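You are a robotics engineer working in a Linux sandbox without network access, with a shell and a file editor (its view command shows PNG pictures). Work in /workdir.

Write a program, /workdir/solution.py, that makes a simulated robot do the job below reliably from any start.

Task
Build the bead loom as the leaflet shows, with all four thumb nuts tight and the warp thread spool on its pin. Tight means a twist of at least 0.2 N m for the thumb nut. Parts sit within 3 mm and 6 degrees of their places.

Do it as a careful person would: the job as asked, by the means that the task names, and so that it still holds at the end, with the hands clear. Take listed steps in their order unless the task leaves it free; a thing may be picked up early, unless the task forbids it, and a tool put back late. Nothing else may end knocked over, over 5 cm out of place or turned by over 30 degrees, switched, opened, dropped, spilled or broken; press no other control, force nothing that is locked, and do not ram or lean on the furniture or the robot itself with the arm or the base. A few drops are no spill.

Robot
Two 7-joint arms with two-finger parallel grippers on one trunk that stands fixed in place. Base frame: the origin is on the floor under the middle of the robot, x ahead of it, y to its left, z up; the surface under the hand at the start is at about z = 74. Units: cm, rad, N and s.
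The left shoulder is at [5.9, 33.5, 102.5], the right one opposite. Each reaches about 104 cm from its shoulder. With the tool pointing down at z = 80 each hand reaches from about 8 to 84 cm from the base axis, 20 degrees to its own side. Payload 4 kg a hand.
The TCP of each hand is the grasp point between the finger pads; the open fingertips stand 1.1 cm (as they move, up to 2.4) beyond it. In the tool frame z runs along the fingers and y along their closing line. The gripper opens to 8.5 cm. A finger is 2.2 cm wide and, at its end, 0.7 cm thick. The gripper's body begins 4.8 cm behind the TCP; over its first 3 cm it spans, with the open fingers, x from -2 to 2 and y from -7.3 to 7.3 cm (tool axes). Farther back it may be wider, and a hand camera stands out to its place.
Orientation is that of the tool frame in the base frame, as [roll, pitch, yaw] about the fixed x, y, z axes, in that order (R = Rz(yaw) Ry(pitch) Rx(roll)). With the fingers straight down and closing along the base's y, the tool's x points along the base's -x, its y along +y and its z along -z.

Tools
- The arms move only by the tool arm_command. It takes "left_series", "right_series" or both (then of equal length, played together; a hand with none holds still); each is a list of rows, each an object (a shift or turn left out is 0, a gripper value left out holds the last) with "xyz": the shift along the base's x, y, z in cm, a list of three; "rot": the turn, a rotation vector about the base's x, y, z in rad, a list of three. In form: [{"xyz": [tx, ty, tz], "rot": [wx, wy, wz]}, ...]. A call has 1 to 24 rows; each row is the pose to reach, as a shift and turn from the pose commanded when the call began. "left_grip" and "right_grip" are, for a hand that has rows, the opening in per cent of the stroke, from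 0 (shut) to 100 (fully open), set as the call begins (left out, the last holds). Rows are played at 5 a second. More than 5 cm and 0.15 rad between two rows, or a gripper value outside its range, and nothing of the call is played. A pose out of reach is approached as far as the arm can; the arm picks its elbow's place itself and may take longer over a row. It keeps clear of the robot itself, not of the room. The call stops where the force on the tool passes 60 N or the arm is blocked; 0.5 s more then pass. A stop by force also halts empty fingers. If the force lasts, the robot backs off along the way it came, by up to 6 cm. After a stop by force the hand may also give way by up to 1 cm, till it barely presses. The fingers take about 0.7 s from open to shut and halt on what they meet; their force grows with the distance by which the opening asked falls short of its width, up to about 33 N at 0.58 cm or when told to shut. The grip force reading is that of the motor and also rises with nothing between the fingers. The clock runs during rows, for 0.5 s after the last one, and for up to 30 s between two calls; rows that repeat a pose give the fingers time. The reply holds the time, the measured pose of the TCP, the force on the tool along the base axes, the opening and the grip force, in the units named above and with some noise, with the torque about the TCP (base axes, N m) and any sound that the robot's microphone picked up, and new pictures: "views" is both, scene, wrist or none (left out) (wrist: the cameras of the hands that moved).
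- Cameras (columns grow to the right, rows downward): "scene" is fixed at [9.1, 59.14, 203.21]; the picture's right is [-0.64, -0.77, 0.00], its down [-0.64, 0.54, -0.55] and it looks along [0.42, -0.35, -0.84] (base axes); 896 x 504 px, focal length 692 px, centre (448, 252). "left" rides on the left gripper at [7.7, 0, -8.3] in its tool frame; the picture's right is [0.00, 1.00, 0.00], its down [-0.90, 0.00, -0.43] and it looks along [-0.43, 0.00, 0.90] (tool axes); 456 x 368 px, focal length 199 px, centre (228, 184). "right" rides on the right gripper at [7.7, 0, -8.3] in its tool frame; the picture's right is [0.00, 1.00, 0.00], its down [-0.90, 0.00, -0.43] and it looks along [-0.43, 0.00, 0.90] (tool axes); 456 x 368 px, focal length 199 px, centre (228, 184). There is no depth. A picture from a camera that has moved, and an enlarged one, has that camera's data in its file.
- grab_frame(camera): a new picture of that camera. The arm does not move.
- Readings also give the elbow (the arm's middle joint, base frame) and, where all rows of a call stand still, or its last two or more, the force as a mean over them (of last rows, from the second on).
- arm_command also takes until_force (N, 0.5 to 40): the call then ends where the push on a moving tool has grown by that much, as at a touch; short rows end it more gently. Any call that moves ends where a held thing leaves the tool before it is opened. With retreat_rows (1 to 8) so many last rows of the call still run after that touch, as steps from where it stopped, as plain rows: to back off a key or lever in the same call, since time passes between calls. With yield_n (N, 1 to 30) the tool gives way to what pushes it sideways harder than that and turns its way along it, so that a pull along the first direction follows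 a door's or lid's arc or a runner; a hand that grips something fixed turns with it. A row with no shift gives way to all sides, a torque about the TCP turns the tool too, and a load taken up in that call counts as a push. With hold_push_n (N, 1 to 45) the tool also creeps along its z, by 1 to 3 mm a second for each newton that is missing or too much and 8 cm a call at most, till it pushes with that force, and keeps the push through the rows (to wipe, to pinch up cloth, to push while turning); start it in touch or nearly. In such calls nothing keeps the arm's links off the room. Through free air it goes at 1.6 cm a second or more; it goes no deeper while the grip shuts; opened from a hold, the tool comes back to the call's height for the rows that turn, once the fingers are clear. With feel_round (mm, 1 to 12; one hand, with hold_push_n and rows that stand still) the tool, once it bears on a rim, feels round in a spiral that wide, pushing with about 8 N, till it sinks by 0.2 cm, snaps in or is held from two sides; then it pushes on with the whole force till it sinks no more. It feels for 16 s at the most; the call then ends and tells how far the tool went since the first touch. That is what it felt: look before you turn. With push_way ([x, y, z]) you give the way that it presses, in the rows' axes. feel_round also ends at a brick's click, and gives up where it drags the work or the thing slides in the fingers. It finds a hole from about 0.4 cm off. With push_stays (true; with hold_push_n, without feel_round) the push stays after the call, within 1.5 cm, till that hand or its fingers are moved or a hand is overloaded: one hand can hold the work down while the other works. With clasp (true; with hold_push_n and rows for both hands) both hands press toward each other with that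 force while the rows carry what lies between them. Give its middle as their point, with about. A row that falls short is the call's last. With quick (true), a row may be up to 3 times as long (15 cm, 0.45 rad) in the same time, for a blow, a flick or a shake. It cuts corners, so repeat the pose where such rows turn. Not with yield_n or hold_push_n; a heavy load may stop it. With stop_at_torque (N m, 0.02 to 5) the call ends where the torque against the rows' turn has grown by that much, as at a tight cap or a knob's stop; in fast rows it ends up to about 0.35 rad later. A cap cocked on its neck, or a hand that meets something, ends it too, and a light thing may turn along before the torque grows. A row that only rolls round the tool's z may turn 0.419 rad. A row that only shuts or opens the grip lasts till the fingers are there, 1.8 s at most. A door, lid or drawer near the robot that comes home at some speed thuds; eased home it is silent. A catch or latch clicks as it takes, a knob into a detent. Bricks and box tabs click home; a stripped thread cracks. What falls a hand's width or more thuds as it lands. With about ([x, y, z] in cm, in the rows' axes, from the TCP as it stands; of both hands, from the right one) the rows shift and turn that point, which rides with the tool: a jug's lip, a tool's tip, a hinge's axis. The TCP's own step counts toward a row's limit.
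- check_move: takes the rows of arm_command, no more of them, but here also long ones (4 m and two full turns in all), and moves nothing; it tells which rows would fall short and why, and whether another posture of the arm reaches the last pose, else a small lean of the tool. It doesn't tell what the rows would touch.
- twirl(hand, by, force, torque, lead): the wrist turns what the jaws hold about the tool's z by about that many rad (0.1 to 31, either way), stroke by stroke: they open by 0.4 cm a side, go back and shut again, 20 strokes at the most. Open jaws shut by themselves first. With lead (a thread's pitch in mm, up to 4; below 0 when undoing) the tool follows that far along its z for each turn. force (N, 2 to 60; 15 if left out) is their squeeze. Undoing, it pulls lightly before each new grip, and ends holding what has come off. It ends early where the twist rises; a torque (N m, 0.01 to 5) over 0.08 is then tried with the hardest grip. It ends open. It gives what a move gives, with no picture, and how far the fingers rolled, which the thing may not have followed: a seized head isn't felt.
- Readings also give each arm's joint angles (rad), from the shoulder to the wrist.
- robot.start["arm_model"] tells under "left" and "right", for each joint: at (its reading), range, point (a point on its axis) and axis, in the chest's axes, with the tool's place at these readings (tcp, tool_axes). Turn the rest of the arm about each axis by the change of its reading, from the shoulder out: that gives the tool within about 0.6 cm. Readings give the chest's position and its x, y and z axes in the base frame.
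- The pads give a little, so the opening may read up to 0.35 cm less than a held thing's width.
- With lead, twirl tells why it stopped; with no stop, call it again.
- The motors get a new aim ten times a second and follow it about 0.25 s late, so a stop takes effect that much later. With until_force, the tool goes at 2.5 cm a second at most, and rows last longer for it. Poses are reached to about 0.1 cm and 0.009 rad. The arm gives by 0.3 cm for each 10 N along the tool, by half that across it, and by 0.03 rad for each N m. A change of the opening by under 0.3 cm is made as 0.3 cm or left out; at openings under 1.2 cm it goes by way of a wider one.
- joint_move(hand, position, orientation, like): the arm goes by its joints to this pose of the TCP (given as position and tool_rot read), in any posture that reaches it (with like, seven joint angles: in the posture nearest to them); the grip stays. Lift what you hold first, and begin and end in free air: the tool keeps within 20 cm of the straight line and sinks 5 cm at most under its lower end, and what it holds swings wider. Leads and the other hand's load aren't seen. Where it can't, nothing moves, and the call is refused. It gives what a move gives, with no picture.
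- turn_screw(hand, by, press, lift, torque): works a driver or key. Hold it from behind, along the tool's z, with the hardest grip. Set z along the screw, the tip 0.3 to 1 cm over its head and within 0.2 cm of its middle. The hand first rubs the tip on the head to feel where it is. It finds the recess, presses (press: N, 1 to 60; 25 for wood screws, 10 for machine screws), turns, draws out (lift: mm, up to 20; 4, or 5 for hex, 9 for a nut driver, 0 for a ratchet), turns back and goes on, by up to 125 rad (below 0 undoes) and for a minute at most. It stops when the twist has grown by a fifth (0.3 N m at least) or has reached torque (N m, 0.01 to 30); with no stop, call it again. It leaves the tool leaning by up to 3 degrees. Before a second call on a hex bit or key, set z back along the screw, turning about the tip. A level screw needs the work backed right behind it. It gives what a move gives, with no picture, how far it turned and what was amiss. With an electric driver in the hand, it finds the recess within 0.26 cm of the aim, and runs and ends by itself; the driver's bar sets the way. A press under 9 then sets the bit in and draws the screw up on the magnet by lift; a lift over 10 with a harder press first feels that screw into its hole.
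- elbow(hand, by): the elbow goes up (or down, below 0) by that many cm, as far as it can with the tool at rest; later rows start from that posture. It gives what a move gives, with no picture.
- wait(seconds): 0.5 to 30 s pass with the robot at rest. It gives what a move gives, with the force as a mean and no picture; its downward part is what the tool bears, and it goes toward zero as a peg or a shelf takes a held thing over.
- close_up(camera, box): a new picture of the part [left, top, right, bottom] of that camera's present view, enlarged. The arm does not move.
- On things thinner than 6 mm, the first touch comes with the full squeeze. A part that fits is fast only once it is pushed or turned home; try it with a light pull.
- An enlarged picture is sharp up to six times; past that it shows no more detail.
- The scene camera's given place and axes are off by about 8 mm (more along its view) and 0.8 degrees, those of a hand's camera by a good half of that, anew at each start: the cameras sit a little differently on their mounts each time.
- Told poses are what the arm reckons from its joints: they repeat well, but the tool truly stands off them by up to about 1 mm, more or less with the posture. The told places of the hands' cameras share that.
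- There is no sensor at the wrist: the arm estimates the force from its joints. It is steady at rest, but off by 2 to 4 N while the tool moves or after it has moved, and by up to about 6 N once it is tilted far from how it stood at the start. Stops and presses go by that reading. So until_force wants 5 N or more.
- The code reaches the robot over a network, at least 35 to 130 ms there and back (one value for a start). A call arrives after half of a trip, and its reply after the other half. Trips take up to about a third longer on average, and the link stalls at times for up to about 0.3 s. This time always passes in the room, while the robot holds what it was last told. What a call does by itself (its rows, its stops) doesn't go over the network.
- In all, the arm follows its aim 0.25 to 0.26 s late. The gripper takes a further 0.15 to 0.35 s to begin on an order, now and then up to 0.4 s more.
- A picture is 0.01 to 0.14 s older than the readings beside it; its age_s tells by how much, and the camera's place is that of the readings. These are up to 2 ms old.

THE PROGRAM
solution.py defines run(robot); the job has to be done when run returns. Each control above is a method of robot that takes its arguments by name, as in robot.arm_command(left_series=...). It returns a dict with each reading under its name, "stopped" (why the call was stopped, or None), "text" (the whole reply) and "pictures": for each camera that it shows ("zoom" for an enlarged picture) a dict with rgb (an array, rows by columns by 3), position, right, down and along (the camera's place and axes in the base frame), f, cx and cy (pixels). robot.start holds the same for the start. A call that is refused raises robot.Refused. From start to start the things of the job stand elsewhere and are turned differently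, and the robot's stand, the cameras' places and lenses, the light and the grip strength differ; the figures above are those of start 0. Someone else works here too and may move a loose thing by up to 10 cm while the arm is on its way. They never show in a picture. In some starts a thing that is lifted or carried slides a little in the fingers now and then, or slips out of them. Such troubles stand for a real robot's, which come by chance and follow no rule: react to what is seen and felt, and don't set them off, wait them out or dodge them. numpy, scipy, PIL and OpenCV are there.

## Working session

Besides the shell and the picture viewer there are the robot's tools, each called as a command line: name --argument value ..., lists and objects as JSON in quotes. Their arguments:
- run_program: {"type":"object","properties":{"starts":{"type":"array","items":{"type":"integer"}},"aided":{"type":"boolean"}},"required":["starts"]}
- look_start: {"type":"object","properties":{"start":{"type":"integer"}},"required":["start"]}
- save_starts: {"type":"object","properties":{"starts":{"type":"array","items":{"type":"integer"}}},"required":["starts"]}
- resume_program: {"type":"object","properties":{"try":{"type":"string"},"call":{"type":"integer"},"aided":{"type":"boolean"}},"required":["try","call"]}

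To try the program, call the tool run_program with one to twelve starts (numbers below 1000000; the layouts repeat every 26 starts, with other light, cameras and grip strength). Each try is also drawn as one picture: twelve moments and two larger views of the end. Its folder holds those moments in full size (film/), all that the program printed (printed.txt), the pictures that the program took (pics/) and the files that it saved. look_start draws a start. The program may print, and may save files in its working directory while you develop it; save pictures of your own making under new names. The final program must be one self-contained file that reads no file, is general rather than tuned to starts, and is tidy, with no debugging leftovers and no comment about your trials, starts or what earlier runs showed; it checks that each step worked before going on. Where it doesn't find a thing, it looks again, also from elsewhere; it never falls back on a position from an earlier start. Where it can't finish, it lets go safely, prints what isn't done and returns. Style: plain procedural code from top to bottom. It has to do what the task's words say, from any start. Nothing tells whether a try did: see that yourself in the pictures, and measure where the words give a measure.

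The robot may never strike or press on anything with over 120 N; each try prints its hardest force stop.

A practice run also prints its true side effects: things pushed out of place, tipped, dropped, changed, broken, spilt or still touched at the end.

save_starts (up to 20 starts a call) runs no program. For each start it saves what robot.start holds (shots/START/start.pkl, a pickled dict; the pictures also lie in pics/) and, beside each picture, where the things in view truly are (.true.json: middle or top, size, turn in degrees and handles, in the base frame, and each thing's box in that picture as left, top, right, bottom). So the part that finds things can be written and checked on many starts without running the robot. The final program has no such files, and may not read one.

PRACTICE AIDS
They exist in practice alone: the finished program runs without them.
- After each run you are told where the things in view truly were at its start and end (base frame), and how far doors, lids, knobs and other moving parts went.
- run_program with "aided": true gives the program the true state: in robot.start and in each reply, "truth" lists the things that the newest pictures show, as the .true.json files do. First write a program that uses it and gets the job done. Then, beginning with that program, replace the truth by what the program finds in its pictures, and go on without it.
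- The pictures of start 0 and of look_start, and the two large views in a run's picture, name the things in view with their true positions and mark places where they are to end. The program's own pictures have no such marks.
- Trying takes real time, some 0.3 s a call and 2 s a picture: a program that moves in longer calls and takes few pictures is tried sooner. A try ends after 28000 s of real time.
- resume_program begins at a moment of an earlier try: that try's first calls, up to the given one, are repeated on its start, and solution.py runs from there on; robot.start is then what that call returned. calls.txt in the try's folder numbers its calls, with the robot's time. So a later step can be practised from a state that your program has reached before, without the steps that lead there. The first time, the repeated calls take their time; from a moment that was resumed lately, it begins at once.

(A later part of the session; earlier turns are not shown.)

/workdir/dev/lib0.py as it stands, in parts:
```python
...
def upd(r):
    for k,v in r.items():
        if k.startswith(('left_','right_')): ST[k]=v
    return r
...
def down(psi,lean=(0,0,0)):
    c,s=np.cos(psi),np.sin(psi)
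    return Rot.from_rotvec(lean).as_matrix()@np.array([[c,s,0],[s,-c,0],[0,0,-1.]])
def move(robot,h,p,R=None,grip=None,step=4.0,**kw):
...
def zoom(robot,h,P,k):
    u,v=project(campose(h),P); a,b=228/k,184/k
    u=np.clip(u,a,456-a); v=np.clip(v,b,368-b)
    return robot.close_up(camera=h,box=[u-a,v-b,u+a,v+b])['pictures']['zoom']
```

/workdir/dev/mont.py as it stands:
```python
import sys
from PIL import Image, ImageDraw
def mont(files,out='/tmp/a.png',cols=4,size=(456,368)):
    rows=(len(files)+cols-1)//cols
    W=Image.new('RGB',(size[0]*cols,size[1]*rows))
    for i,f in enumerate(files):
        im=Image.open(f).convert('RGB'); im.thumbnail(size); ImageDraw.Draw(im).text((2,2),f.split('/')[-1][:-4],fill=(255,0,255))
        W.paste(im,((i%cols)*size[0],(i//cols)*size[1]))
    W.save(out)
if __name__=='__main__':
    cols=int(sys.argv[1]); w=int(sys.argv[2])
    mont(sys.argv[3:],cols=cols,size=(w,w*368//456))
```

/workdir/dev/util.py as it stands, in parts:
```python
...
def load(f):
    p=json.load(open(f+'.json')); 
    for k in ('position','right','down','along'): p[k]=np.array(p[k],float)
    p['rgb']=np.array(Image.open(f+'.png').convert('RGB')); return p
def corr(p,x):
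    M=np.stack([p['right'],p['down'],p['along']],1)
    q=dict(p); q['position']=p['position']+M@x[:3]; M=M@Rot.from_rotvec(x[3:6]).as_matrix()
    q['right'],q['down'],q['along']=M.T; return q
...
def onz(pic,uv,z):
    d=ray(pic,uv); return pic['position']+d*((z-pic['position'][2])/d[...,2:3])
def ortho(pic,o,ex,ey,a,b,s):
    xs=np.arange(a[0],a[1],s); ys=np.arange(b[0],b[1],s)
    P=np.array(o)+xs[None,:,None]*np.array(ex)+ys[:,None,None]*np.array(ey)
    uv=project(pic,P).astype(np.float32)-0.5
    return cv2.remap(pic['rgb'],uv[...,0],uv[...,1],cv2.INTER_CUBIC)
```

```bash
cd /workdir; cat > /tmp/m.py <<'E'
import sys; sys.path.insert(0,'dev')
from util import *
D='runs/004_start9/pics/'; x=np.load('/tmp/cal9.npy')
def grid(im,a,b,s,g=1.0):
    im=im.copy()
    for v in np.arange(np.ceil(a[0]/g)*g,a[1],g):
        u=int(round((v-a[0])/s)); im[::4,u:u+1]=(255,0,255); cv2.putText(im,'%g'%v,(u+1,10),0,.35,(255,255,0))
    for v in np.arange(np.ceil(b[0]/g)*g,b[1],g):
        u=int(round((v-b[0])/s)); im[u:u+1,::4]=(255,0,255); cv2.putText(im,'%g'%v,(0,u+10),0,.35,(255,255,0))
    return im
def O(n,o,ex,ey,a,b,s=0.0125): 
    return grid(ortho(corr(load(D+n),x),o,ex,ey,a,b,s),a,b,s)
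y=np.radians(2.23); ex=np.array([np.cos(y),np.sin(y),0]); ey=np.array([-np.sin(y),np.cos(y),0]); c=np.array([50.62,45.15,74])
A=O('013_zoom',c-0.8*ey,-ex,[0,0,-1],(7,15),(-4.5,.5))
B=O('005_zoom',c+[0,0,4],-ex,ey,(7,15),(-1.5,1.5))
C=O('029_zoom',[43.5,16.1,74],[1,0,0],[0,0,-1],(-2,2),(-2.5,.5))
E=O('027_zoom',[43.5,16.1,75.6],[1,0,0],[0,1,0],(-2,2),(-2,2))
G=O('024_zoom',[53.8,3.1,81.8],[1,0,0],[0,1,0],(-6.5,-2.5),(-3.5,-.5))
W=np.zeros((720,1300,3),np.uint8)
def put(im,u,v): W[v:v+im.shape[0],u:u+im.shape[1]]=im
put(A,0,0);put(B,0,410);put(C,650,0);put(E,650,250);put(G,975,0)
Image.fromarray(W).save('/tmp/a.png')
# stud tips
for n in ['020_left','022_left','023_zoom','024_zoom']:
    p=corr(load(D+n),x); g=p['rgb'].min(2); k,L,st,ce=cv2.connectedComponentsWithStats((g>215).astype(np.uint8))
    for j in range(1,k):
        P=onz(p,ce[j]+.5,81.8)
        if abs(P[0]-53.8)<7 and abs(P[1]-5)<10 and st[j,4]>3:
            ys,xs=np.nonzero(L==j); Q=onz(p,np.stack([xs+.5,ys+.5],1),81.8); print(n,np.round(P,2),np.round(4*np.sqrt(np.linalg.eigvalsh(np.cov(Q[:,:2].T))),3))
E
python3 /tmp/m.py
```

```text
020_left [58.28  1.45 81.8 ] [0.373 0.408]
020_left [49.32  1.48 81.8 ] [0.426 0.472]
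020_left [49.34 10.43 81.8 ] [0.379 0.459]
022_left [49.34  1.47 81.8 ] [0.422 0.479]
022_left [49.35 10.44 81.8 ] [0.382 0.485]
023_zoom [49.33 10.44 81.8 ] [0.398 0.405]
024_zoom [49.33  1.46 81.8 ] [0.406 0.412]
```

View /tmp/a.png

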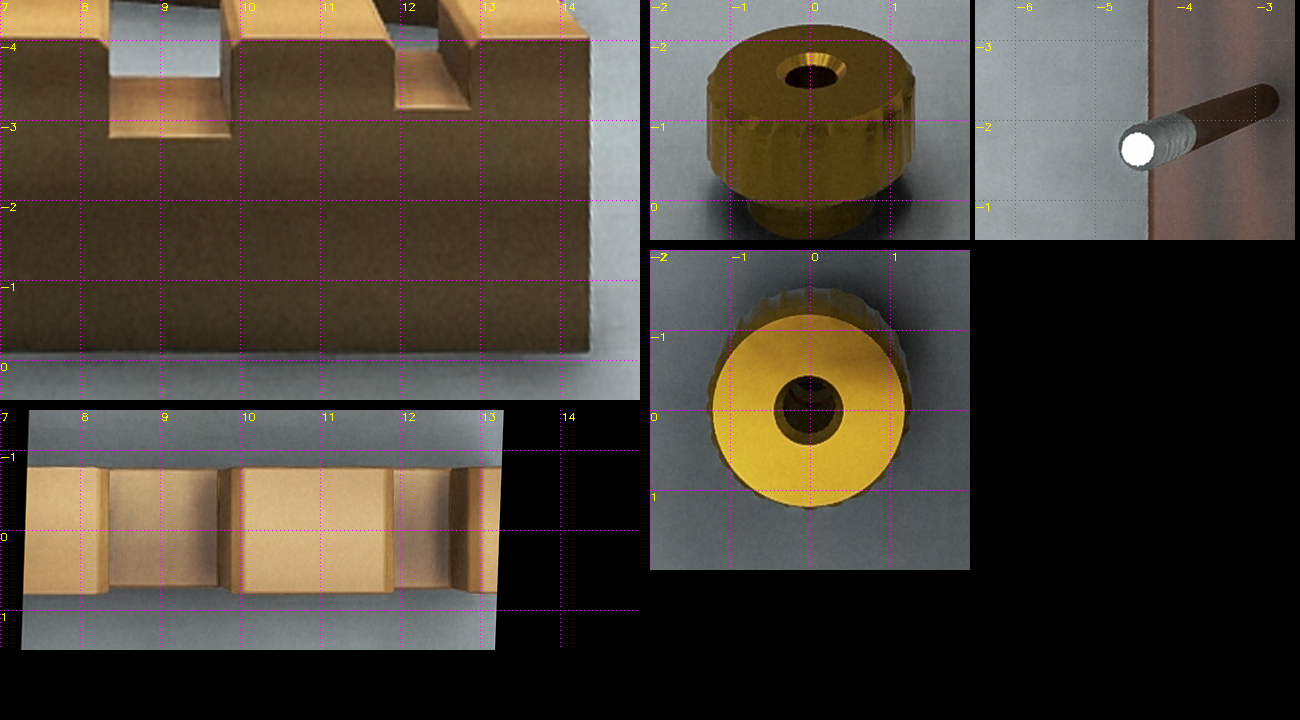

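```bash
cd /workdir; cat > dev/e2.py <<'E'
def touch(robot,h,dz,f=6,step=0.3):
    n=min(24,int(np.ceil(dz/step)))
    r=upd(robot.arm_command(**{h+'_series':[{'xyz':[0,0,-dz*k/n]} for k in range(1,n+1)]},until_force=f))
    print('touch',r[h+'_position'],r[h+'_ft_force'],r['time'],r['stopped']); return r
def grip(robot,h,w):
    r=upd(robot.arm_command(**{h+'_series':[{}],h+'_grip':w/8.52*100}))
    print('grip',w,r[h+'_width'],r[h+'_gripper_force'],r[h+'_position'],r[h+'_ft_force'],r['time'],r['stopped']); return r
def run(robot):
    upd(robot.start); t0=time.time()
    pi=np.pi; L='left'
    move(robot,'right',[45,-35,100])
    for w in (0,3,5,8.52):
        move(robot,L,[36,24,80],down(pi),grip=w/8.52*100); move(robot,L,[36,24,77.5],down(pi))
        r=touch(robot,L,3); r=robot.wait(seconds=.5); print(w,r['left_position'],r['left_ft_force'],r['left_width'])
    print(r['text'])
    move(robot,L,[36,24,90],grip=0); move(robot,L,[53.8,6,90],down(1.5*pi));move(robot,L,[53.8,6,79],down(1.5*pi)); touch(robot,L,3); move(robot,L,[53.8,6,90])
    a=np.radians(2.23)
    move(robot,L,[50.62,45.15,90],down(pi+a),grip=45); move(robot,L,[50.62,45.15,78.4],down(pi+a)); move(robot,L,[50.62,45.15,78.4],down(pi+a))
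    grip(robot,L,0); move(robot,L,[50.62,45.15,88]); robot.grab_frame(camera=L)
    move(robot,L,[53.8,5.95,88],down(1.5*pi)); robot.grab_frame(camera=L)
    move(robot,L,[58.3,5.95,87],down(1.5*pi)); move(robot,L,[58.3,5.95,86.6],down(1.5*pi)); robot.grab_frame(camera=L)
    touch(robot,L,7.5); grip(robot,L,3.5); move(robot,L,[58.3,5.95,88]); robot.grab_frame(camera=L)
    a=np.radians(-5.4)
    move(robot,L,[52.77,27.25,88],down(pi+a),grip=45); move(robot,L,[52.77,27.25,76.6],down(pi+a)); move(robot,L,[52.77,27.25,76.6],down(pi+a))
    grip(robot,L,0); move(robot,L,[52.77,27.25,88]); robot.grab_frame(camera=L)
    move(robot,L,[53.8,5.95,87],down(1.5*pi)); robot.grab_frame(camera=L)
    move(robot,L,[58.3,5.95,86],down(1.5*pi)); move(robot,L,[58.3,5.95,85],down(1.5*pi)); robot.grab_frame(camera=L)
    touch(robot,L,4); grip(robot,L,3.5); move(robot,L,[58.3,5.95,88]); robot.grab_frame(camera=L)
    move(robot,L,[43.46,16.1,88],down(1.5*pi),grip=50); move(robot,L,[43.46,16.1,76.9],down(1.5*pi)); move(robot,L,[43.46,16.1,76.9],down(1.5*pi))
    grip(robot,L,0); move(robot,L,[43.46,16.1,88]); robot.grab_frame(camera=L)
    move(robot,L,[58.3,10.44,87],down(1.5*pi));move(robot,L,[58.3,10.44,85.2],down(1.5*pi)); zoom(robot,L,[58.3,10.44,82],3)
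    touch(robot,L,1.5); zoom(robot,L,[58.3,10.44,82],3)
    for k in range(3):
        r=upd(robot.twirl(hand=L,by=20,lead=1.0,torque=0.25)); print(r['text']); zoom(robot,L,[58.3,10.44,82],3)
    print('real',time.time()-t0)
E
cat dev/lib0.py dev/e2.py > solution.py
```

```text
(no output)
```

run_program --starts '[9]'

```text
start 9: the program ran to its end; ended at 268 s after 69 calls; force stops 0; side effects: none; picture: runs/005_start9/film.png
truly, at the start (base frame, cm): loom base middle [53.8, 3.1, 77.9], turned -90.0 degrees; loom side middle [50.7, 45.1, 76.0], turned 2.0 degrees; loom top rail middle [52.8, 27.2, 74.6], turned -6.0 degrees; warp roller middle [70.8, -35.6, 75.3], turned 80.0 degrees; spring bridge middle [44.2, -39.1, 75.7], turned -84.0 degrees; loom side middle [47.1, 56.7, 76.0], turned -166.0 degrees; loom top rail middle [55.6, 38.2, 74.6], turned -5.0 degrees; warp roller middle [65.1, -19.3, 75.3], turned 167.0 degrees; spring bridge middle [45.2, -21.4, 75.7], turned 131.0 degrees; warp thread spool middle [42.2, -7.7, 76.6], turned 102.0 degrees; thumb nut middle [43.5, 16.1, 74.8], turned 170.0 degrees; thumb nut middle [36.0, 3.4, 74.8], turned -55.0 degrees; thumb nut middle [65.3, 15.7, 74.8], turned -26.0 degrees; thumb nut middle [42.3, -2.2, 74.8], turned 104.0 degrees
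truly, at the end (base frame, cm): loom base middle [53.9, 3.1, 77.9], turned -90.0 degrees; loom side middle [58.4, 5.8, 77.8], turned 90.0 degrees; loom top rail middle [58.4, 5.8, 80.4], turned 90.0 degrees; warp roller middle [70.8, -35.6, 75.3], turned 80.0 degrees; spring bridge middle [44.2, -39.1, 75.7], turned -84.0 degrees; loom side middle [47.1, 56.7, 76.0], turned -166.0 degrees; loom top rail middle [55.6, 38.2, 74.6], turned -5.0 degrees; warp roller middle [65.1, -19.3, 75.3], turned 167.0 degrees; spring bridge middle [45.2, -21.4, 75.7], turned 131.0 degrees; warp thread spool middle [42.2, -7.7, 76.6], turned 102.0 degrees; thumb nut middle [58.4, 10.4, 81.8], turned 152.0 degrees; thumb nut middle [36.0, 3.4, 74.8], turned -55.0 degrees; thumb nut middle [65.3, 15.7, 74.8], turned -26.0 degrees; thumb nut middle [42.3, -2.2, 74.8], turned 104.0 degrees; loom leaflet middle [83.0, 13.6, 87.3], turned -86.0 degrees
osition: [58.37, 10.37, 84.29]
left_tool_rot: [-3.131, 0.011, 2.62]
left_ft_force: [0.2, -0.3, 1.4]
left_mean force: [0.15, -0.44, 1.37]
left_wrist_torque: [-0.03, 0.12, 0.15]
left_width: 3.83
left_gripper_force: 0.0
left_joint angles: [0.002, 0.958, -0.829, 1.311, 0.707, 1.161, 2.78]
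left_elbow: [40.19, 33.68, 126.99]
right_position: [44.98, -35.01, 100.08]
right_tool_rot: [-3.141, 0.0, 3.142]
right_ft_force: [-0.5, -0.4, -0.4]
right_mean force: [-0.43, -0.45, -0.37]
right_wrist_torque: [0.13, -0.12, 0.04]
right_width: 8.53
right_gripper_force: 0.1
right_joint angles: [-0.585, 0.319, -0.7, 1.712, 0.22, 1.19, 2.969]
right_elbow: [16.31, -40.68, 142.6]
chest position: [0.01, 0.01, 102.48]
chest axes: [[1.0, 0.0, 0.0], [0.0, 1.0, 0.0], [0.0, 0.0, 1.0]]
fingers rolled: 14.661
strokes: 6
time: 202.4
left_position: [58.35, 10.45, 84.22]
left_tool_rot: [-3.133, 0.01, 2.614]
left_ft_force: [-0.7, -0.4, -0.3]
left_mean force: [-0.76, -0.65, 0.07]
left_wrist_torque: [0.12, 0.0, 0.29]
left_width: 3.83
left_gripper_force: 0.1
left_joint angles: [0.0, 0.96, -0.831, 1.314, 0.71, 1.157, 2.784]
left_elbow: [40.19, 33.8, 127.0]
right_position: [44.97, -35.01, 100.08]
right_tool_rot: [-3.141, 0.0, 3.142]
right_ft_force: [-0.2, 0.2, -0.2]
right_mean force: [-0.28, 0.05, -0.26]
right_wrist_torque: [0.07, 0.0, 0.09]
right_width: 8.53
right_gripper_force: 0.1
right_joint angles: [-0.585, 0.319, -0.7, 1.712, 0.22, 1.19, 2.969]
right_elbow: [16.31, -40.68, 142.6]
chest position: [0.01, 0.01, 102.48]
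chest axes: [[1.0, 0.0, 0.0], [0.0, 1.0, 0.0], [0.0, 0.0, 1.0]]
fingers rolled: 12.566
strokes: 5
time: 267.8
left_position: [58.29, 10.48, 84.08]
left_tool_rot: [-3.142, -0.007, -0.838]
left_ft_force: [-1.3, -0.7, 0.4]
left_mean force: [-1.38, -0.39, 0.39]
left_wrist_torque: [0.12, -0.09, 0.16]
left_width: 3.83
left_gripper_force: 0.1
left_joint angles: [0.321, 0.808, -0.152, 1.332, 0.126, 1.005, 0.344]
left_elbow: [34.99, 23.9, 131.61]
right_position: [44.98, -35.01, 100.08]
right_tool_rot: [-3.141, 0.0, 3.142]
right_ft_force: [-1.3, 1.3, -0.1]
right_mean force: [-1.23, 1.27, 0.06]
right_wrist_torque: [-0.15, -0.24, 0.0]
right_width: 8.53
right_gripper_force: 0.1
right_joint angles: [-0.585, 0.319, -0.7, 1.712, 0.22, 1.19, 2.969]
right_elbow: [16.31, -40.68, 142.6]
chest position: [0.01, 0.01, 102.48]
chest axes: [[1.0, 0.0, 0.0], [0.0, 1.0, 0.0], [0.0, 0.0, 1.0]]
fingers rolled: 10.542
strokes: 6
stopped: the twist at the wrist rose to the torque asked for
real 211.86858987808228
```

```bash
cd /workdir; grep -E "^(touch|grip|[0-9])|^stopped|rolled|strokes" runs/005_start9/printed.txt; python3 dev/mont.py 4 456 $(ls runs/005_start9/pics/*.png | grep -v 000_ | sed -n '1,4p;5,6p;8,14p' | sed '7d')
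```

```text
touch [36.04, 24.04, 76.39] [-0.3, -0.2, 2.7] 6.5 stopped in row 6 (left hand): the force on the tool changed by as much as was asked; the commanded pose now lies on the row's line, as far along as the tool got
0 [36.05, 24.02, 76.39] [-0.6, -0.7, 2.2] 0.0
touch [36.0, 24.07, 76.32] [0.2, -1.0, 2.5] 11.4 stopped in row 6 (left hand): the force on the tool changed by as much as was asked; the commanded pose now lies on the row's line, as far along as the tool got
3 [36.01, 24.07, 76.33] [0.2, -0.7, 2.1] 3.0
touch [35.9, 23.98, 76.08] [-0.8, -0.7, 1.0] 16.3 stopped in row 7 (left hand): the force on the tool changed by as much as was asked; the commanded pose now lies on the row's line, as far along as the tool got
5 [35.92, 23.98, 76.08] [-0.6, -0.6, 0.4] 5.0
touch [36.06, 24.06, 75.09] [-1.1, 0.1, 2.1] 22.0 stopped in row 10 (left hand): the force on the tool changed by as much as was asked; the commanded pose now lies on the row's line, as far along as the tool got
8.52 [36.08, 24.03, 75.1] [-1.1, -0.4, 1.1] 8.53
touch [53.88, 6.03, 78.15] [-0.5, -0.9, 1.5] 30.8 stopped in row 6 (left hand): the force on the tool changed by as much as was asked; the commanded pose now lies on the row's line, as far along as the tool got
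grip 0 1.59 37.8 [50.63, 45.2, 78.48] [-1.0, -0.4, 0.2] 38.2 None
touch [58.35, 5.87, 80.28] [0.3, -2.0, -0.8] 49.2 stopped in row 23 (left hand): the force on the tool changed by as much as was asked; the commanded pose now lies on the row's line, as far along as the tool got
grip 3.5 3.51 0.1 [58.33, 5.89, 80.27] [0.1, -2.2, -0.4] 50.4 None
grip 0 1.59 37.8 [52.74, 27.28, 76.62] [-0.9, -1.5, 0.2] 57.6 None
touch [58.3, 5.83, 82.43] [-0.8, -0.8, 2.3] 66.5 stopped in row 12 (left hand): the force on the tool changed by as much as was asked; the commanded pose now lies on the row's line, as far along as the tool got
grip 3.5 3.48 0.1 [58.3, 5.83, 82.43] [-0.5, -1.1, 1.5] 67.8 None
grip 0 2.57 37.8 [43.47, 16.15, 76.93] [0.2, 0.3, 2.9] 75.7 None
touch [58.29, 10.45, 84.52] [-0.4, -2.0, 3.4] 80.4 stopped in row 4 (left hand): the force on the tool changed by as much as was asked; the commanded pose now lies on the row's line, as far along as the tool got
fingers rolled: 14.661
strokes: 6
fingers rolled: 12.566
strokes: 5
fingers rolled: 10.542
strokes: 6
stopped: the twist at the wrist rose to the torque asked for
```

View /tmp/a.png

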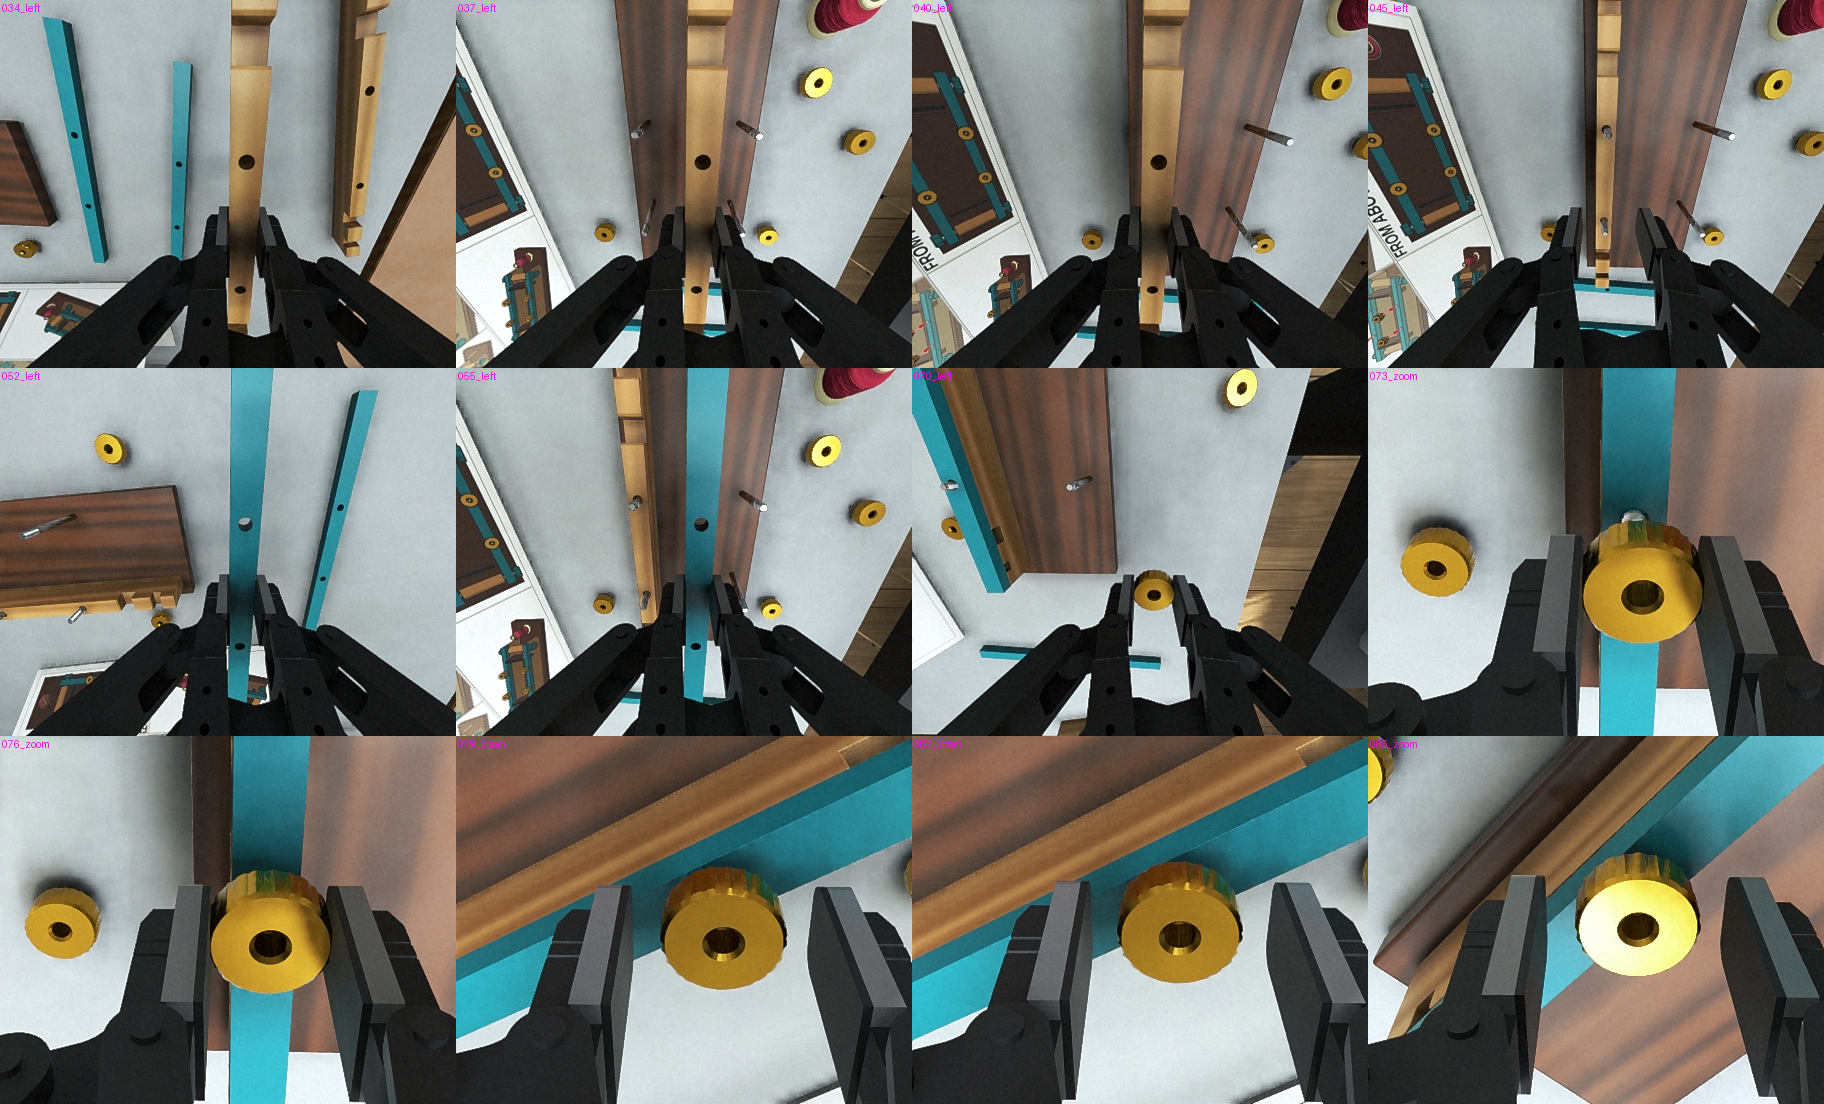

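```bash
cd /workdir; tail -4 runs/005_start9/calls.txt; cat > dev/e3.py <<'E'
def grip(robot,h,w):
    r=upd(robot.arm_command(**{h+'_series':[{}],h+'_grip':w/8.52*100}))
    print('grip',w,r[h+'_width'],r[h+'_gripper_force'],r[h+'_position'],r[h+'_ft_force'],r['time'],r['stopped']); return r
def turn(robot,a,n=1,**kw):
    rows=[{'rot':[0,0,-a*k/n]} for k in range(1,n+1)]
    r=upd(robot.arm_command(left_series=rows+rows[-1:]*(0 if kw else 2),**kw))
    print('turn',a,'yaw %.3f'%r['left_tool_rot'][2],'q7',r['left_joint angles'][6],'T',r['left_wrist_torque'],'F',r['left_ft_force'],r['stopped'],[l for l in r['text'].split('\n') if 'sound' in l or 'hear' in l])
def run(robot):
    upd(robot.wait(seconds=.5)); L='left'
    print('free')
    for a in (-.1,-.1,-.1,.02,.02,.02,.05,.1,.1): turn(robot,a)
    turn(robot,-.5,4); turn(robot,.5,20,stop_at_torque=0.1);turn(robot,-.5,4); turn(robot,.5,20,stop_at_torque=0.2)
    turn(robot,-.5,4); turn(robot,.1)
    grip(robot,L,0); zoom(robot,L,[58.3,10.44,82],2)
    for k in range(16): turn(robot,0.02)
    zoom(robot,L,[58.3,10.44,82],2)
    for k in range(4): turn(robot,0.05)
    zoom(robot,L,[58.3,10.44,82],2)
    grip(robot,L,4);turn(robot,0)
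    move(robot,L,[58.3,10.44,90]); robot.grab_frame(camera=L)
    move(robot,L,[58.3,5.9,90],down(1.5*np.pi)); robot.grab_frame(camera=L)
    move(robot,L,[58.3,5.9,82.4],down(1.5*np.pi)); grip(robot,L,0)
    move(robot,L,[52,8,82.4],step=.6); grip(robot,L,4);move(robot,L,[52,8,92])
E
cat dev/lib0.py dev/e3.py > solution.py
```

```text
66 202.4 s twirl
67 202.4 s close_up
68 267.8 s twirl
69 267.8 s close_up
```

resume_program --try "runs/005_start9" --call 69

```text
start 9: the program ran to its end; ended at 328 s after 51 calls; force stops 0; side effects: none; picture: runs/006_start9/film.png
truly, at the start (base frame, cm): loom base middle [53.8, 3.1, 77.9], turned -90.0 degrees; loom side middle [50.7, 45.1, 76.0], turned 2.0 degrees; loom top rail middle [52.8, 27.2, 74.6], turned -6.0 degrees; warp roller middle [70.8, -35.6, 75.3], turned 80.0 degrees; spring bridge middle [44.2, -39.1, 75.7], turned -84.0 degrees; loom side middle [47.1, 56.7, 76.0], turned -166.0 degrees; loom top rail middle [55.6, 38.2, 74.6], turned -5.0 degrees; warp roller middle [65.1, -19.3, 75.3], turned 167.0 degrees; spring bridge middle [45.2, -21.4, 75.7], turned 131.0 degrees; warp thread spool middle [42.2, -7.7, 76.6], turned 102.0 degrees; thumb nut middle [43.5, 16.1, 74.8], turned 170.0 degrees; thumb nut middle [36.0, 3.4, 74.8], turned -55.0 degrees; thumb nut middle [65.3, 15.7, 74.8], turned -26.0 degrees; thumb nut middle [42.3, -2.2, 74.8], turned 104.0 degrees
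truly, at the end (base frame, cm): loom base middle [47.6, 5.4, 77.9], turned -89.0 degrees; loom side middle [52.1, 8.1, 77.8], turned 91.0 degrees; loom top rail middle [52.0, 8.1, 80.4], turned 91.0 degrees; warp roller middle [70.8, -35.6, 75.3], turned 80.0 degrees; spring bridge middle [44.2, -39.1, 75.7], turned -84.0 degrees; loom side middle [47.1, 56.7, 76.0], turned -166.0 degrees; loom top rail middle [55.6, 38.2, 74.6], turned -5.0 degrees; warp roller middle [65.1, -19.3, 75.3], turned 167.0 degrees; spring bridge middle [45.2, -21.4, 75.7], turned 131.0 degrees; warp thread spool middle [39.5, -7.5, 76.6], turned 113.0 degrees; thumb nut middle [52.0, 12.7, 81.8], turned 151.0 degrees; thumb nut middle [36.0, 3.4, 74.8], turned -55.0 degrees; thumb nut middle [65.3, 15.7, 74.8], turned -26.0 degrees; thumb nut middle [39.8, -1.8, 74.8], turned 102.0 degrees; loom leaflet middle [83.0, 13.6, 87.3], turned -86.0 degrees
-0.22, 0.43] F [0.7, -3.9, 2.6] None []
turn 0.02 yaw 0.230 q7 -0.56 T [0.04, -0.18, 0.38] F [0.4, -3.3, 2.0] None []
turn 0.02 yaw 0.209 q7 -0.546 T [0.04, -0.08, 0.43] F [-0.5, -1.7, 1.5] None []
turn 0.02 yaw 0.190 q7 -0.531 T [-0.06, 0.03, 0.44] F [-1.4, -0.1, 2.3] None []
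turn 0.02 yaw 0.170 q7 -0.513 T [0.05, 0.08, 0.44] F [1.9, -0.6, 1.0] None []
turn 0.02 yaw 0.148 q7 -0.496 T [-0.01, 0.01, 0.41] F [-0.8, -0.7, 0.9] None []
turn 0.02 yaw 0.131 q7 -0.482 T [0.05, -0.04, 0.29] F [-0.8, -1.4, 0.2] None []
turn 0.02 yaw 0.110 q7 -0.466 T [0.11, 0.05, 0.46] F [-1.3, -0.5, 1.0] None []
turn 0.02 yaw 0.094 q7 -0.452 T [0.1, -0.02, 0.46] F [-1.7, 0.0, 1.2] None []
turn 0.02 yaw 0.068 q7 -0.431 T [-0.03, -0.05, 0.43] F [-1.9, -0.1, 0.2] None []
turn 0.02 yaw 0.052 q7 -0.414 T [0.02, -0.06, 0.42] F [-1.7, -0.7, -0.2] None []
turn 0.02 yaw 0.030 q7 -0.394 T [-0.02, -0.02, 0.49] F [-2.1, -0.5, 0.7] None []
turn 0.02 yaw 0.010 q7 -0.38 T [0.24, 0.02, 0.44] F [-1.0, -1.0, -0.5] None []
turn 0.02 yaw -0.007 q7 -0.365 T [0.25, -0.06, 0.41] F [-1.4, -0.7, -0.2] None []
turn 0.05 yaw -0.056 q7 -0.325 T [0.15, 0.07, 0.37] F [-1.0, -0.7, -0.6] None []
turn 0.05 yaw -0.112 q7 -0.278 T [0.3, -0.09, 0.29] F [-1.3, -0.7, 0.2] None []
turn 0.05 yaw -0.159 q7 -0.239 T [0.26, -0.04, 0.29] F [-0.9, -0.1, 0.4] None []
turn 0.05 yaw -0.206 q7 -0.195 T [0.08, -0.03, 0.39] F [-1.1, -0.2, 0.4] None []
grip 4 4.05 0.1 [58.28, 10.5, 83.99] [-0.6, -0.1, 0.4] 315.0 None
turn 0 yaw -0.215 q7 -0.187 T [0.07, 0.0, 0.3] F [-0.5, -0.1, 0.4] None []
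move left [58.3  10.44 90.  ] err [-0.02  0.07 -0.04] [-0.    -0.002 -0.   ] t 317.1 F [0.0, -1.2, -0.5] w 4.05 q [0.407, 0.726, 0.003, 1.272, -0.002, 1.131, -0.188] None
move left [58.3  5.9 90. ] err [ 0.09 -0.04  0.06] [ 0.002 -0.002 -0.   ] t 319.8 F [-1.5, 0.8, -0.4] w 4.05 q [0.323, 0.81, -0.323, 1.148, 0.25, 1.218, 0.934] None
move left [58.3  5.9 82.4] err [-0.06 -0.05 -0.05] [0.003 0.002 0.002] t 320.9 F [-1.0, -1.8, -0.1] w 4.05 q [0.328, 0.897, -0.304, 1.239, 0.274, 1.051, 0.908] None
grip 0 1.59 37.7 [58.27, 5.87, 82.31] [-0.5, -1.9, 0.3] 322.3 None
move left [52.   8.  82.4] err [ 0.01  0.09 -0.07] [ 0.    -0.002  0.009] t 325.2 F [3.0, -1.7, -0.8] w 1.59 q [0.314, 0.768, -0.307, 1.524, 0.276, 0.895, 0.846] None
grip 4 4.0 0.0 [51.94, 8.11, 82.44] [0.2, -0.5, -1.0] 326.4 None
move left [52  8 92] err [ 0.01 -0.05  0.03] [-0.001 -0.001 -0.   ] t 327.7 F [-0.5, -0.4, 0.1] w 4.0 q [0.297, 0.644, -0.349, 1.407, 0.232, 1.131, 0.89] None
```

```bash
cd /workdir; grep -E "^(turn|grip)" runs/006_start9/printed.txt | head -20 | cut -c1-170; python3 dev/mont.py 4 400 $(ls runs/006_start9/pics/*.png | tail -5 | head -4)
```

```text
turn -0.1 yaw -0.736 q7 0.258 T [0.22, -0.43, 0.18] F [-1.8, -1.4, 0.4] None []
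turn -0.1 yaw -0.635 q7 0.171 T [0.18, -0.27, 0.17] F [-1.7, -1.3, 1.0] None []
turn -0.1 yaw -0.538 q7 0.089 T [0.14, -0.21, 0.22] F [-1.1, -1.0, 0.5] None []
turn 0.02 yaw -0.555 q7 0.105 T [0.18, -0.16, 0.16] F [-1.1, -1.1, 0.2] None []
turn 0.02 yaw -0.572 q7 0.119 T [0.1, -0.28, 0.17] F [-1.7, -0.3, 0.2] None []
turn 0.02 yaw -0.597 q7 0.14 T [0.24, -0.2, 0.19] F [-1.4, -0.9, 0.5] None []
turn 0.05 yaw -0.647 q7 0.18 T [0.41, -0.04, 0.1] F [-0.7, -1.2, 0.2] None []
turn 0.1 yaw -0.745 q7 0.264 T [0.37, 0.06, 0.1] F [0.0, -1.4, -1.7] None []
turn 0.1 yaw -0.847 q7 0.351 T [0.5, 0.13, 0.02] F [0.1, -2.2, 0.4] None []
turn -0.5 yaw -0.346 q7 -0.073 T [0.29, -0.19, 0.06] F [-1.0, -0.9, 1.2] None []
turn 0.5 yaw -0.518 q7 0.072 T [0.16, -0.13, 0.24] F [-0.7, -0.9, -0.1] stopped in row 8 (left hand): the torque grew by the amount asked; the commanded pose is now the m
turn -0.5 yaw -0.015 q7 -0.354 T [-0.05, -0.01, 0.0] F [-0.1, -1.1, 1.2] None []
turn 0.5 yaw -0.094 q7 -0.286 T [0.14, -0.09, 0.12] F [-0.3, -1.6, 0.6] stopped in row 4 (left hand): the torque grew by the amount asked; the commanded pose is now the m
turn -0.5 yaw 0.410 q7 -0.714 T [0.06, 0.04, 0.21] F [0.3, -0.5, 0.7] None []
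turn 0.1 yaw 0.307 q7 -0.627 T [0.13, -0.01, 0.24] F [-0.5, -0.6, 1.4] None []
grip 0 2.59 37.6 [58.36, 10.42, 84.02] [-0.3, -2.1, 2.7] 290.6 None
turn 0.02 yaw 0.290 q7 -0.613 T [-0.01, -0.08, 0.52] F [-1.3, -2.5, 4.5] None []
turn 0.02 yaw 0.276 q7 -0.599 T [0.2, -0.09, 0.38] F [-0.5, -3.6, 3.2] None []
turn 0.02 yaw 0.250 q7 -0.581 T [0.03, -0.22, 0.43] F [0.7, -3.9, 2.6] None []
turn 0.02 yaw 0.230 q7 -0.56 T [0.04, -0.18, 0.38] F [0.4, -3.3, 2.0] None []
```

View /tmp/a.png

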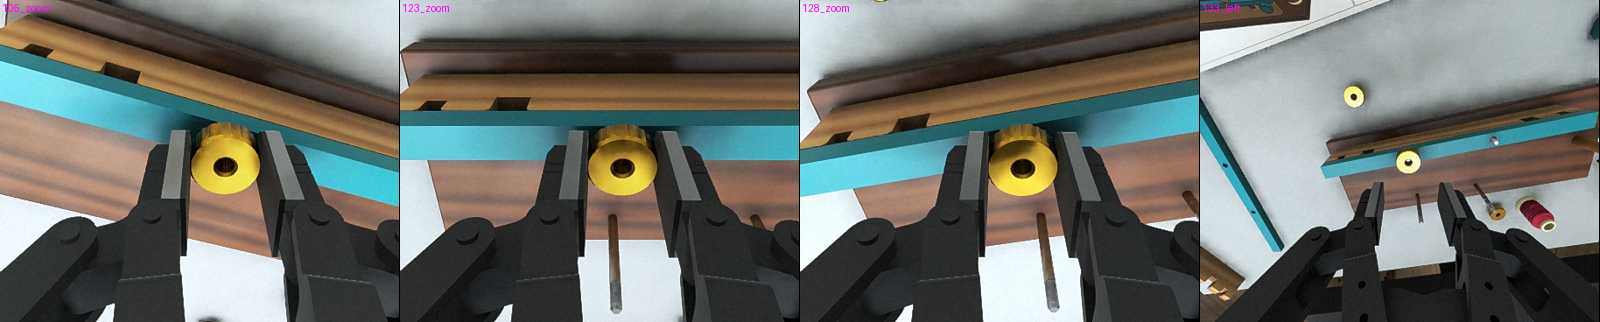

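```bash
cd /workdir; cat > dev/e4.py <<'E'
import numpy as np, pickle, time
from scipy.spatial.transform import Rotation as Rot
ST={}; LOG=[]
SH={'left':np.array([6,33,102.5]),'right':np.array([6,-33,102.5])}
def upd(r):
    for k,v in r.items():
        if k.startswith(('left_','right_')): ST[k]=v
    return r
def pose(h):
    return np.array(ST[h+'_position'],float), Rot.from_euler('xyz',ST[h+'_tool_rot']).as_matrix()
def att(psi,lean=(0,0,0)):
    c,s=np.cos(psi),np.sin(psi)
    return Rot.from_rotvec(lean).as_matrix()@np.array([[c,s,0],[s,-c,0],[0,0,-1.]])
def tilted(psi,t): return att(psi,t*np.array([np.sin(psi),-np.cos(psi),0]))
def split(R,near):
    a=np.cross([0,0,-1],R[:,2]); n=np.linalg.norm(a)
    lean=a/n*np.arctan2(n,-R[2,2]) if n>1e-9 else np.zeros(3)
    x=Rot.from_rotvec(-lean).apply(R[:,0]); psi=np.arctan2(x[1],x[0])
    return near+(psi-near+np.pi)%(2*np.pi)-np.pi,lean
def head(h,p,R):
    d=p-31*R[:,2]-SH[h]; return np.arctan2(d[1],d[0])
def move(robot,h,p,R,grip=None):
    p=np.array(p,float)
    while True:
        p0,R0=pose(h); q7=ST[h+'_joint angles'][6]*(1 if h=='right' else -1)
        a0,l0=split(R0,head(h,p0,R0)+q7); a1,l1=split(R,head(h,p,R))
        n=max(1,int(np.ceil(max(np.linalg.norm(p-p0)/4,(abs(a1-a0)+np.linalg.norm(l1-l0))/0.14))))
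        m=min(n,21)
        rows=[{'xyz':list((p-p0)*k/n),'rot':list(Rot.from_matrix(att(a0+(a1-a0)*k/n,l0+(l1-l0)*k/n)@R0.T).as_rotvec())} for k in range(1,m+1)]
        a={h+'_series':rows}
        if grip is not None: a[h+'_grip']=grip
        r=upd(robot.arm_command(**a))
        if m==n or r['stopped']: break
    p1,R1=pose(h); e=np.linalg.norm(p1-p); er=Rot.from_matrix(R1@R.T).magnitude()
    if e>.25 or er>.02 or r['stopped']: print('move',h,np.round(p,1),'err %.2f %.3f'%(e,er),'reach %.1f'%np.linalg.norm(p-31*R[:,2]-SH[h]),r[h+'_joint angles'],r['stopped'])
def keep(h,pic,tag,r):
    LOG.append(dict(pic,hand=h,tag=tag,tool=pose(h),width=ST[h+'_width'],truth=r.get('truth')))
def snap(robot,h,tag):
    r=robot.grab_frame(camera=h); keep(h,r['pictures'][h],tag,r)
def run(robot):
    upd(robot.start); T=list(robot.start['truth'])
    for h in SH: keep(h,robot.start['pictures'][h],'survey',robot.start)
    for h,s in (('left',1),('right',-1)):
        move(robot,h,[45,s*32,105],tilted(-s*np.pi/2,0)); snap(robot,h,'survey')
        move(robot,h,[38,s*32,105],tilted(0,0)); snap(robot,h,'survey')
        move(robot,h,[56,s*36,105],tilted(0,.35)); snap(robot,h,'survey')
        move(robot,h,[54,s*8,105],tilted(-s*.3,.35)); snap(robot,h,'survey')
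        move(robot,h,[40,s*45,105],tilted(0,0))
    for p in LOG: T+=p['truth'] or []
    T=list({(t['name'],tuple(t['centre'])):t for t in T}.values())
    print([t for t in T if 'leaflet' in t['name']])
    b=np.array([t for t in T if t['name']=='loom base'][0]['centre'])
    for h,s in (('left',1),('right',-1)):
        for d,z,psi,t in (((-8,0),100,0,.45),((-8,s*2),92,-s*1.57,0),((-12,0),100,-s*2.6,0),((-6,s*2),92,s*1.2,.2),((-5,s*12),87,0,.3)):
            move(robot,h,[b[0]+d[0],b[1]+d[1],z],tilted(psi,t)); snap(robot,h,'calib')
        for t in T:
            c=np.array(t['centre'])
            if t['name'] in('loom base','loom leaflet') or (c[1]>3)!=(h=='left'): continue
            psi=np.radians(t['yaw']+(90 if t['size'][1]>t['size'][0] else 0)); hd=np.arctan2(*(c-SH[h])[1::-1])
            if abs(t['size'][0]-t['size'][1])<.1: psi=hd
            psi=hd+(psi-hd+np.pi/2)%np.pi-np.pi/2
            p=np.array([c[0],c[1],87.]); lean=0
            while np.linalg.norm(p-31*att(psi,lean*np.array([np.sin(hd),-np.cos(hd),0]))[:,2]-SH[h])>72: lean+=.03
            R=att(psi,lean*np.array([np.sin(hd),-np.cos(hd),0]))
            p=p-R[:,2]*0
            move(robot,h,p,R,grip=55); snap(robot,h,'near '+t['name'])
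            if t['size'][0]<20:
                r=robot.close_up(camera=h,box=[137,60,319,207]); keep(h,r['pictures']['zoom'],'zoom '+t['name'],r)
        move(robot,h,[40,s*45,105],tilted(0,0))
    pickle.dump((LOG,T),open('log.pkl','wb'))
E
cp dev/e4.py solution.py
```

```text
(no output)
```

run_program --starts '[9,22,4]' --aided true

```text
start 9: the program ran to its end; ended at 101 s after 77 calls; force stops 0; side effects: none; picture: runs/007_start9/film.png
truly, at the start (base frame, cm): loom base middle [53.8, 3.1, 77.9], turned -90.0 degrees; loom side middle [50.7, 45.1, 76.0], turned 2.0 degrees; loom top rail middle [52.8, 27.2, 74.6], turned -6.0 degrees; warp roller middle [70.8, -35.6, 75.3], turned 80.0 degrees; spring bridge middle [44.2, -39.1, 75.7], turned -84.0 degrees; loom side middle [47.1, 56.7, 76.0], turned -166.0 degrees; loom top rail middle [55.6, 38.2, 74.6], turned -5.0 degrees; warp roller middle [65.1, -19.3, 75.3], turned 167.0 degrees; spring bridge middle [45.2, -21.4, 75.7], turned 131.0 degrees; warp thread spool middle [42.2, -7.7, 76.6], turned 102.0 degrees; thumb nut middle [43.5, 16.1, 74.8], turned 170.0 degrees; thumb nut middle [36.0, 3.4, 74.8], turned -55.0 degrees; thumb nut middle [65.3, 15.7, 74.8], turned -26.0 degrees; thumb nut middle [42.3, -2.2, 74.8], turned 104.0 degrees
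truly, at the end (base frame, cm): loom base middle [53.8, 3.1, 77.9], turned -90.0 degrees; loom side middle [50.7, 45.1, 76.0], turned 2.0 degrees; loom top rail middle [52.8, 27.2, 74.6], turned -6.0 degrees; warp roller middle [70.8, -35.6, 75.3], turned 80.0 degrees; spring bridge middle [44.2, -39.1, 75.7], turned -84.0 degrees; loom side middle [47.1, 56.7, 76.0], turned -166.0 degrees; loom top rail middle [55.6, 38.2, 74.6], turned -5.0 degrees; warp roller middle [65.1, -19.3, 75.3], turned 167.0 degrees; spring bridge middle [45.2, -21.4, 75.7], turned 131.0 degrees; warp thread spool middle [42.2, -7.7, 76.6], turned 102.0 degrees; thumb nut middle [43.5, 16.1, 74.8], turned 170.0 degrees; thumb nut middle [36.0, 3.4, 74.8], turned -55.0 degrees; thumb nut middle [65.3, 15.7, 74.8], turned -26.0 degrees; thumb nut middle [42.3, -2.2, 74.8], turned 104.0 degrees
[{'name': 'loom leaflet', 'centre': [83.0, 13.6, 87.3], 'size': [42.0, 19.3, 26.5], 'yaw': -86.0, 'tilt': 0, 'foot_top_z': [74.0, 100.5]}]

start 22: the program ran to its end; ended at 94 s after 77 calls; force stops 0; side effects: none; picture: runs/007_start22/film.png
truly, at the start (base frame, cm): loom base middle [76.3, 2.9, 77.9], turned 84.0 degrees; loom side middle [65.5, 42.4, 76.0], turned -8.0 degrees; loom top rail middle [68.7, 26.4, 74.6], turned 9.0 degrees; warp roller middle [77.6, -19.5, 75.3], turned -92.0 degrees; spring bridge middle [53.2, -20.5, 75.7], turned 101.0 degrees; loom side middle [63.3, 56.1, 76.0], turned -150.0 degrees; loom top rail middle [70.6, 33.9, 74.6], turned -8.0 degrees; warp roller middle [76.4, -32.1, 75.3], turned 85.0 degrees; spring bridge middle [70.2, -44.2, 75.7], turned 130.0 degrees; warp thread spool middle [48.0, 0.8, 76.6], turned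 -56.0 degrees; thumb nut middle [60.7, -5.5, 74.8], turned -125.0 degrees; thumb nut middle [59.1, 7.2, 74.8], turned 44.0 degrees; thumb nut middle [58.2, 19.4, 74.8], turned 49.0 degrees; thumb nut middle [52.8, 7.8, 74.8], turned 50.0 degrees
truly, at the end (base frame, cm): loom base middle [76.3, 2.9, 77.9], turned 84.0 degrees; loom side middle [65.5, 42.4, 76.0], turned -8.0 degrees; loom top rail middle [68.7, 26.4, 74.6], turned 9.0 degrees; warp roller middle [77.6, -19.5, 75.3], turned -92.0 degrees; spring bridge middle [53.2, -20.5, 75.7], turned 101.0 degrees; loom side middle [63.3, 56.1, 76.0], turned -150.0 degrees; loom top rail middle [70.6, 33.9, 74.6], turned -8.0 degrees; warp roller middle [76.4, -32.1, 75.3], turned 85.0 degrees; spring bridge middle [70.2, -44.2, 75.7], turned 130.0 degrees; warp thread spool middle [48.0, 0.8, 76.6], turned -56.0 degrees; thumb nut middle [60.7, -5.5, 74.8], turned -125.0 degrees; thumb nut middle [59.1, 7.2, 74.8], turned 44.0 degrees; thumb nut middle [58.2, 19.4, 74.8], turned 49.0 degrees; thumb nut middle [52.8, 7.8, 74.8], turned 50.0 degrees
[]
move left [ 68.3   2.9 100. ] err 3.53 0.035 reach 62.7 [3.063, -1.054, 1.606, 1.23, 1.452, 1.541, -1.152] None
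move left [68.3  4.9 92. ] err 8.36 1.565 reach 71.4 [3.06, -1.101, 1.531, 1.225, 1.513, 1.597, -1.107] None
move left [ 64.3   2.9 100. ] err 3.98 2.451 reach 71.5 [3.061, -1.012, 1.695, 1.203, 1.353, 1.485, -0.949] None
move left [70.3  4.9 92. ] err 8.98 1.351 reach 73.4 [3.06, -1.059, 1.609, 1.201, 1.426, 1.546, -0.981] None
move right [ 64.3   2.9 100. ] err 3.95 0.450 reach 74.2 [0.531, 1.211, 0.257, 0.019, -0.251, 1.904, 1.627] None
move right [70.3  0.9 92. ] err 4.14 2.114 reach 76.3 [0.56, 1.232, 0.939, 0.026, -0.852, 1.885, 0.4] None

start 4: the program ran to its end; ended at 102 s after 77 calls; force stops 0; side effects: none; picture: runs/007_start4/film.png
truly, at the start (base frame, cm): loom base middle [69.0, 9.1, 77.9], turned -94.0 degrees; loom side middle [70.3, 40.8, 76.0], turned 1.0 degrees; loom top rail middle [84.2, 9.0, 74.6], turned 90.0 degrees; warp roller middle [75.0, -20.9, 75.3], turned -110.0 degrees; spring bridge middle [58.2, -19.3, 75.7], turned -55.0 degrees; loom side middle [71.6, 55.3, 76.0], turned -34.0 degrees; loom top rail middle [75.2, 34.1, 74.6], turned -12.0 degrees; warp roller middle [73.2, -36.6, 75.3], turned 66.0 degrees; spring bridge middle [60.6, -27.1, 75.7], turned 81.0 degrees; warp thread spool middle [61.2, -36.4, 76.6], turned -110.0 degrees; thumb nut middle [55.7, 6.1, 74.8], turned -56.0 degrees; thumb nut middle [78.6, -13.4, 74.8], turned 23.0 degrees; thumb nut middle [54.6, 17.1, 74.8], turned -123.0 degrees; thumb nut middle [56.0, -6.8, 74.8], turned 28.0 degrees
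truly, at the end (base frame, cm): loom base middle [69.0, 9.1, 77.9], turned -94.0 degrees; loom side middle [70.3, 40.8, 76.0], turned 1.0 degrees; loom top rail middle [84.2, 9.0, 74.6], turned 90.0 degrees; warp roller middle [75.0, -20.9, 75.3], turned -110.0 degrees; spring bridge middle [58.2, -19.3, 75.7], turned -55.0 degrees; loom side middle [71.6, 55.3, 76.0], turned -34.0 degrees; loom top rail middle [75.2, 34.1, 74.6], turned -12.0 degrees; warp roller middle [73.2, -36.6, 75.3], turned 66.0 degrees; spring bridge middle [60.6, -27.1, 75.7], turned 81.0 degrees; warp thread spool middle [61.2, -36.4, 76.6], turned -110.0 degrees; thumb nut middle [55.7, 6.1, 74.8], turned -56.0 degrees; thumb nut middle [78.6, -13.4, 74.8], turned 23.0 degrees; thumb nut middle [54.6, 17.1, 74.8], turned -123.0 degrees; thumb nut middle [56.0, -6.8, 74.8], turned 28.0 degrees
[]
move right [63.   7.1 92. ] err 1.03 0.379 reach 74.1 [0.689, 1.274, -0.295, 0.037, 0.469, 1.878, -1.473] None
move right [ 40. -45. 105.] err 0.25 0.013 reach 49.2 [-0.88, 0.195, -0.649, 1.676, 0.115, 1.319, 0.218] None
```

```bash
cd /workdir; ls runs; ls runs/007*; df -h . | tail -1
```

```text
003_start2
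004_start9
005_start9
006_start9
007_start22
007_start4
007_start9
runs/007_start22:
calls.txt
film
film.png
log.pkl
pics
printed.txt
solution.py

runs/007_start4:
calls.txt
film
film.png
log.pkl
pics
printed.txt
solution.py

runs/007_start9:
calls.txt
film
film.png
log.pkl
pics
printed.txt
solution.py
/dev/vda        252G  1.6G   80G   2% /
```

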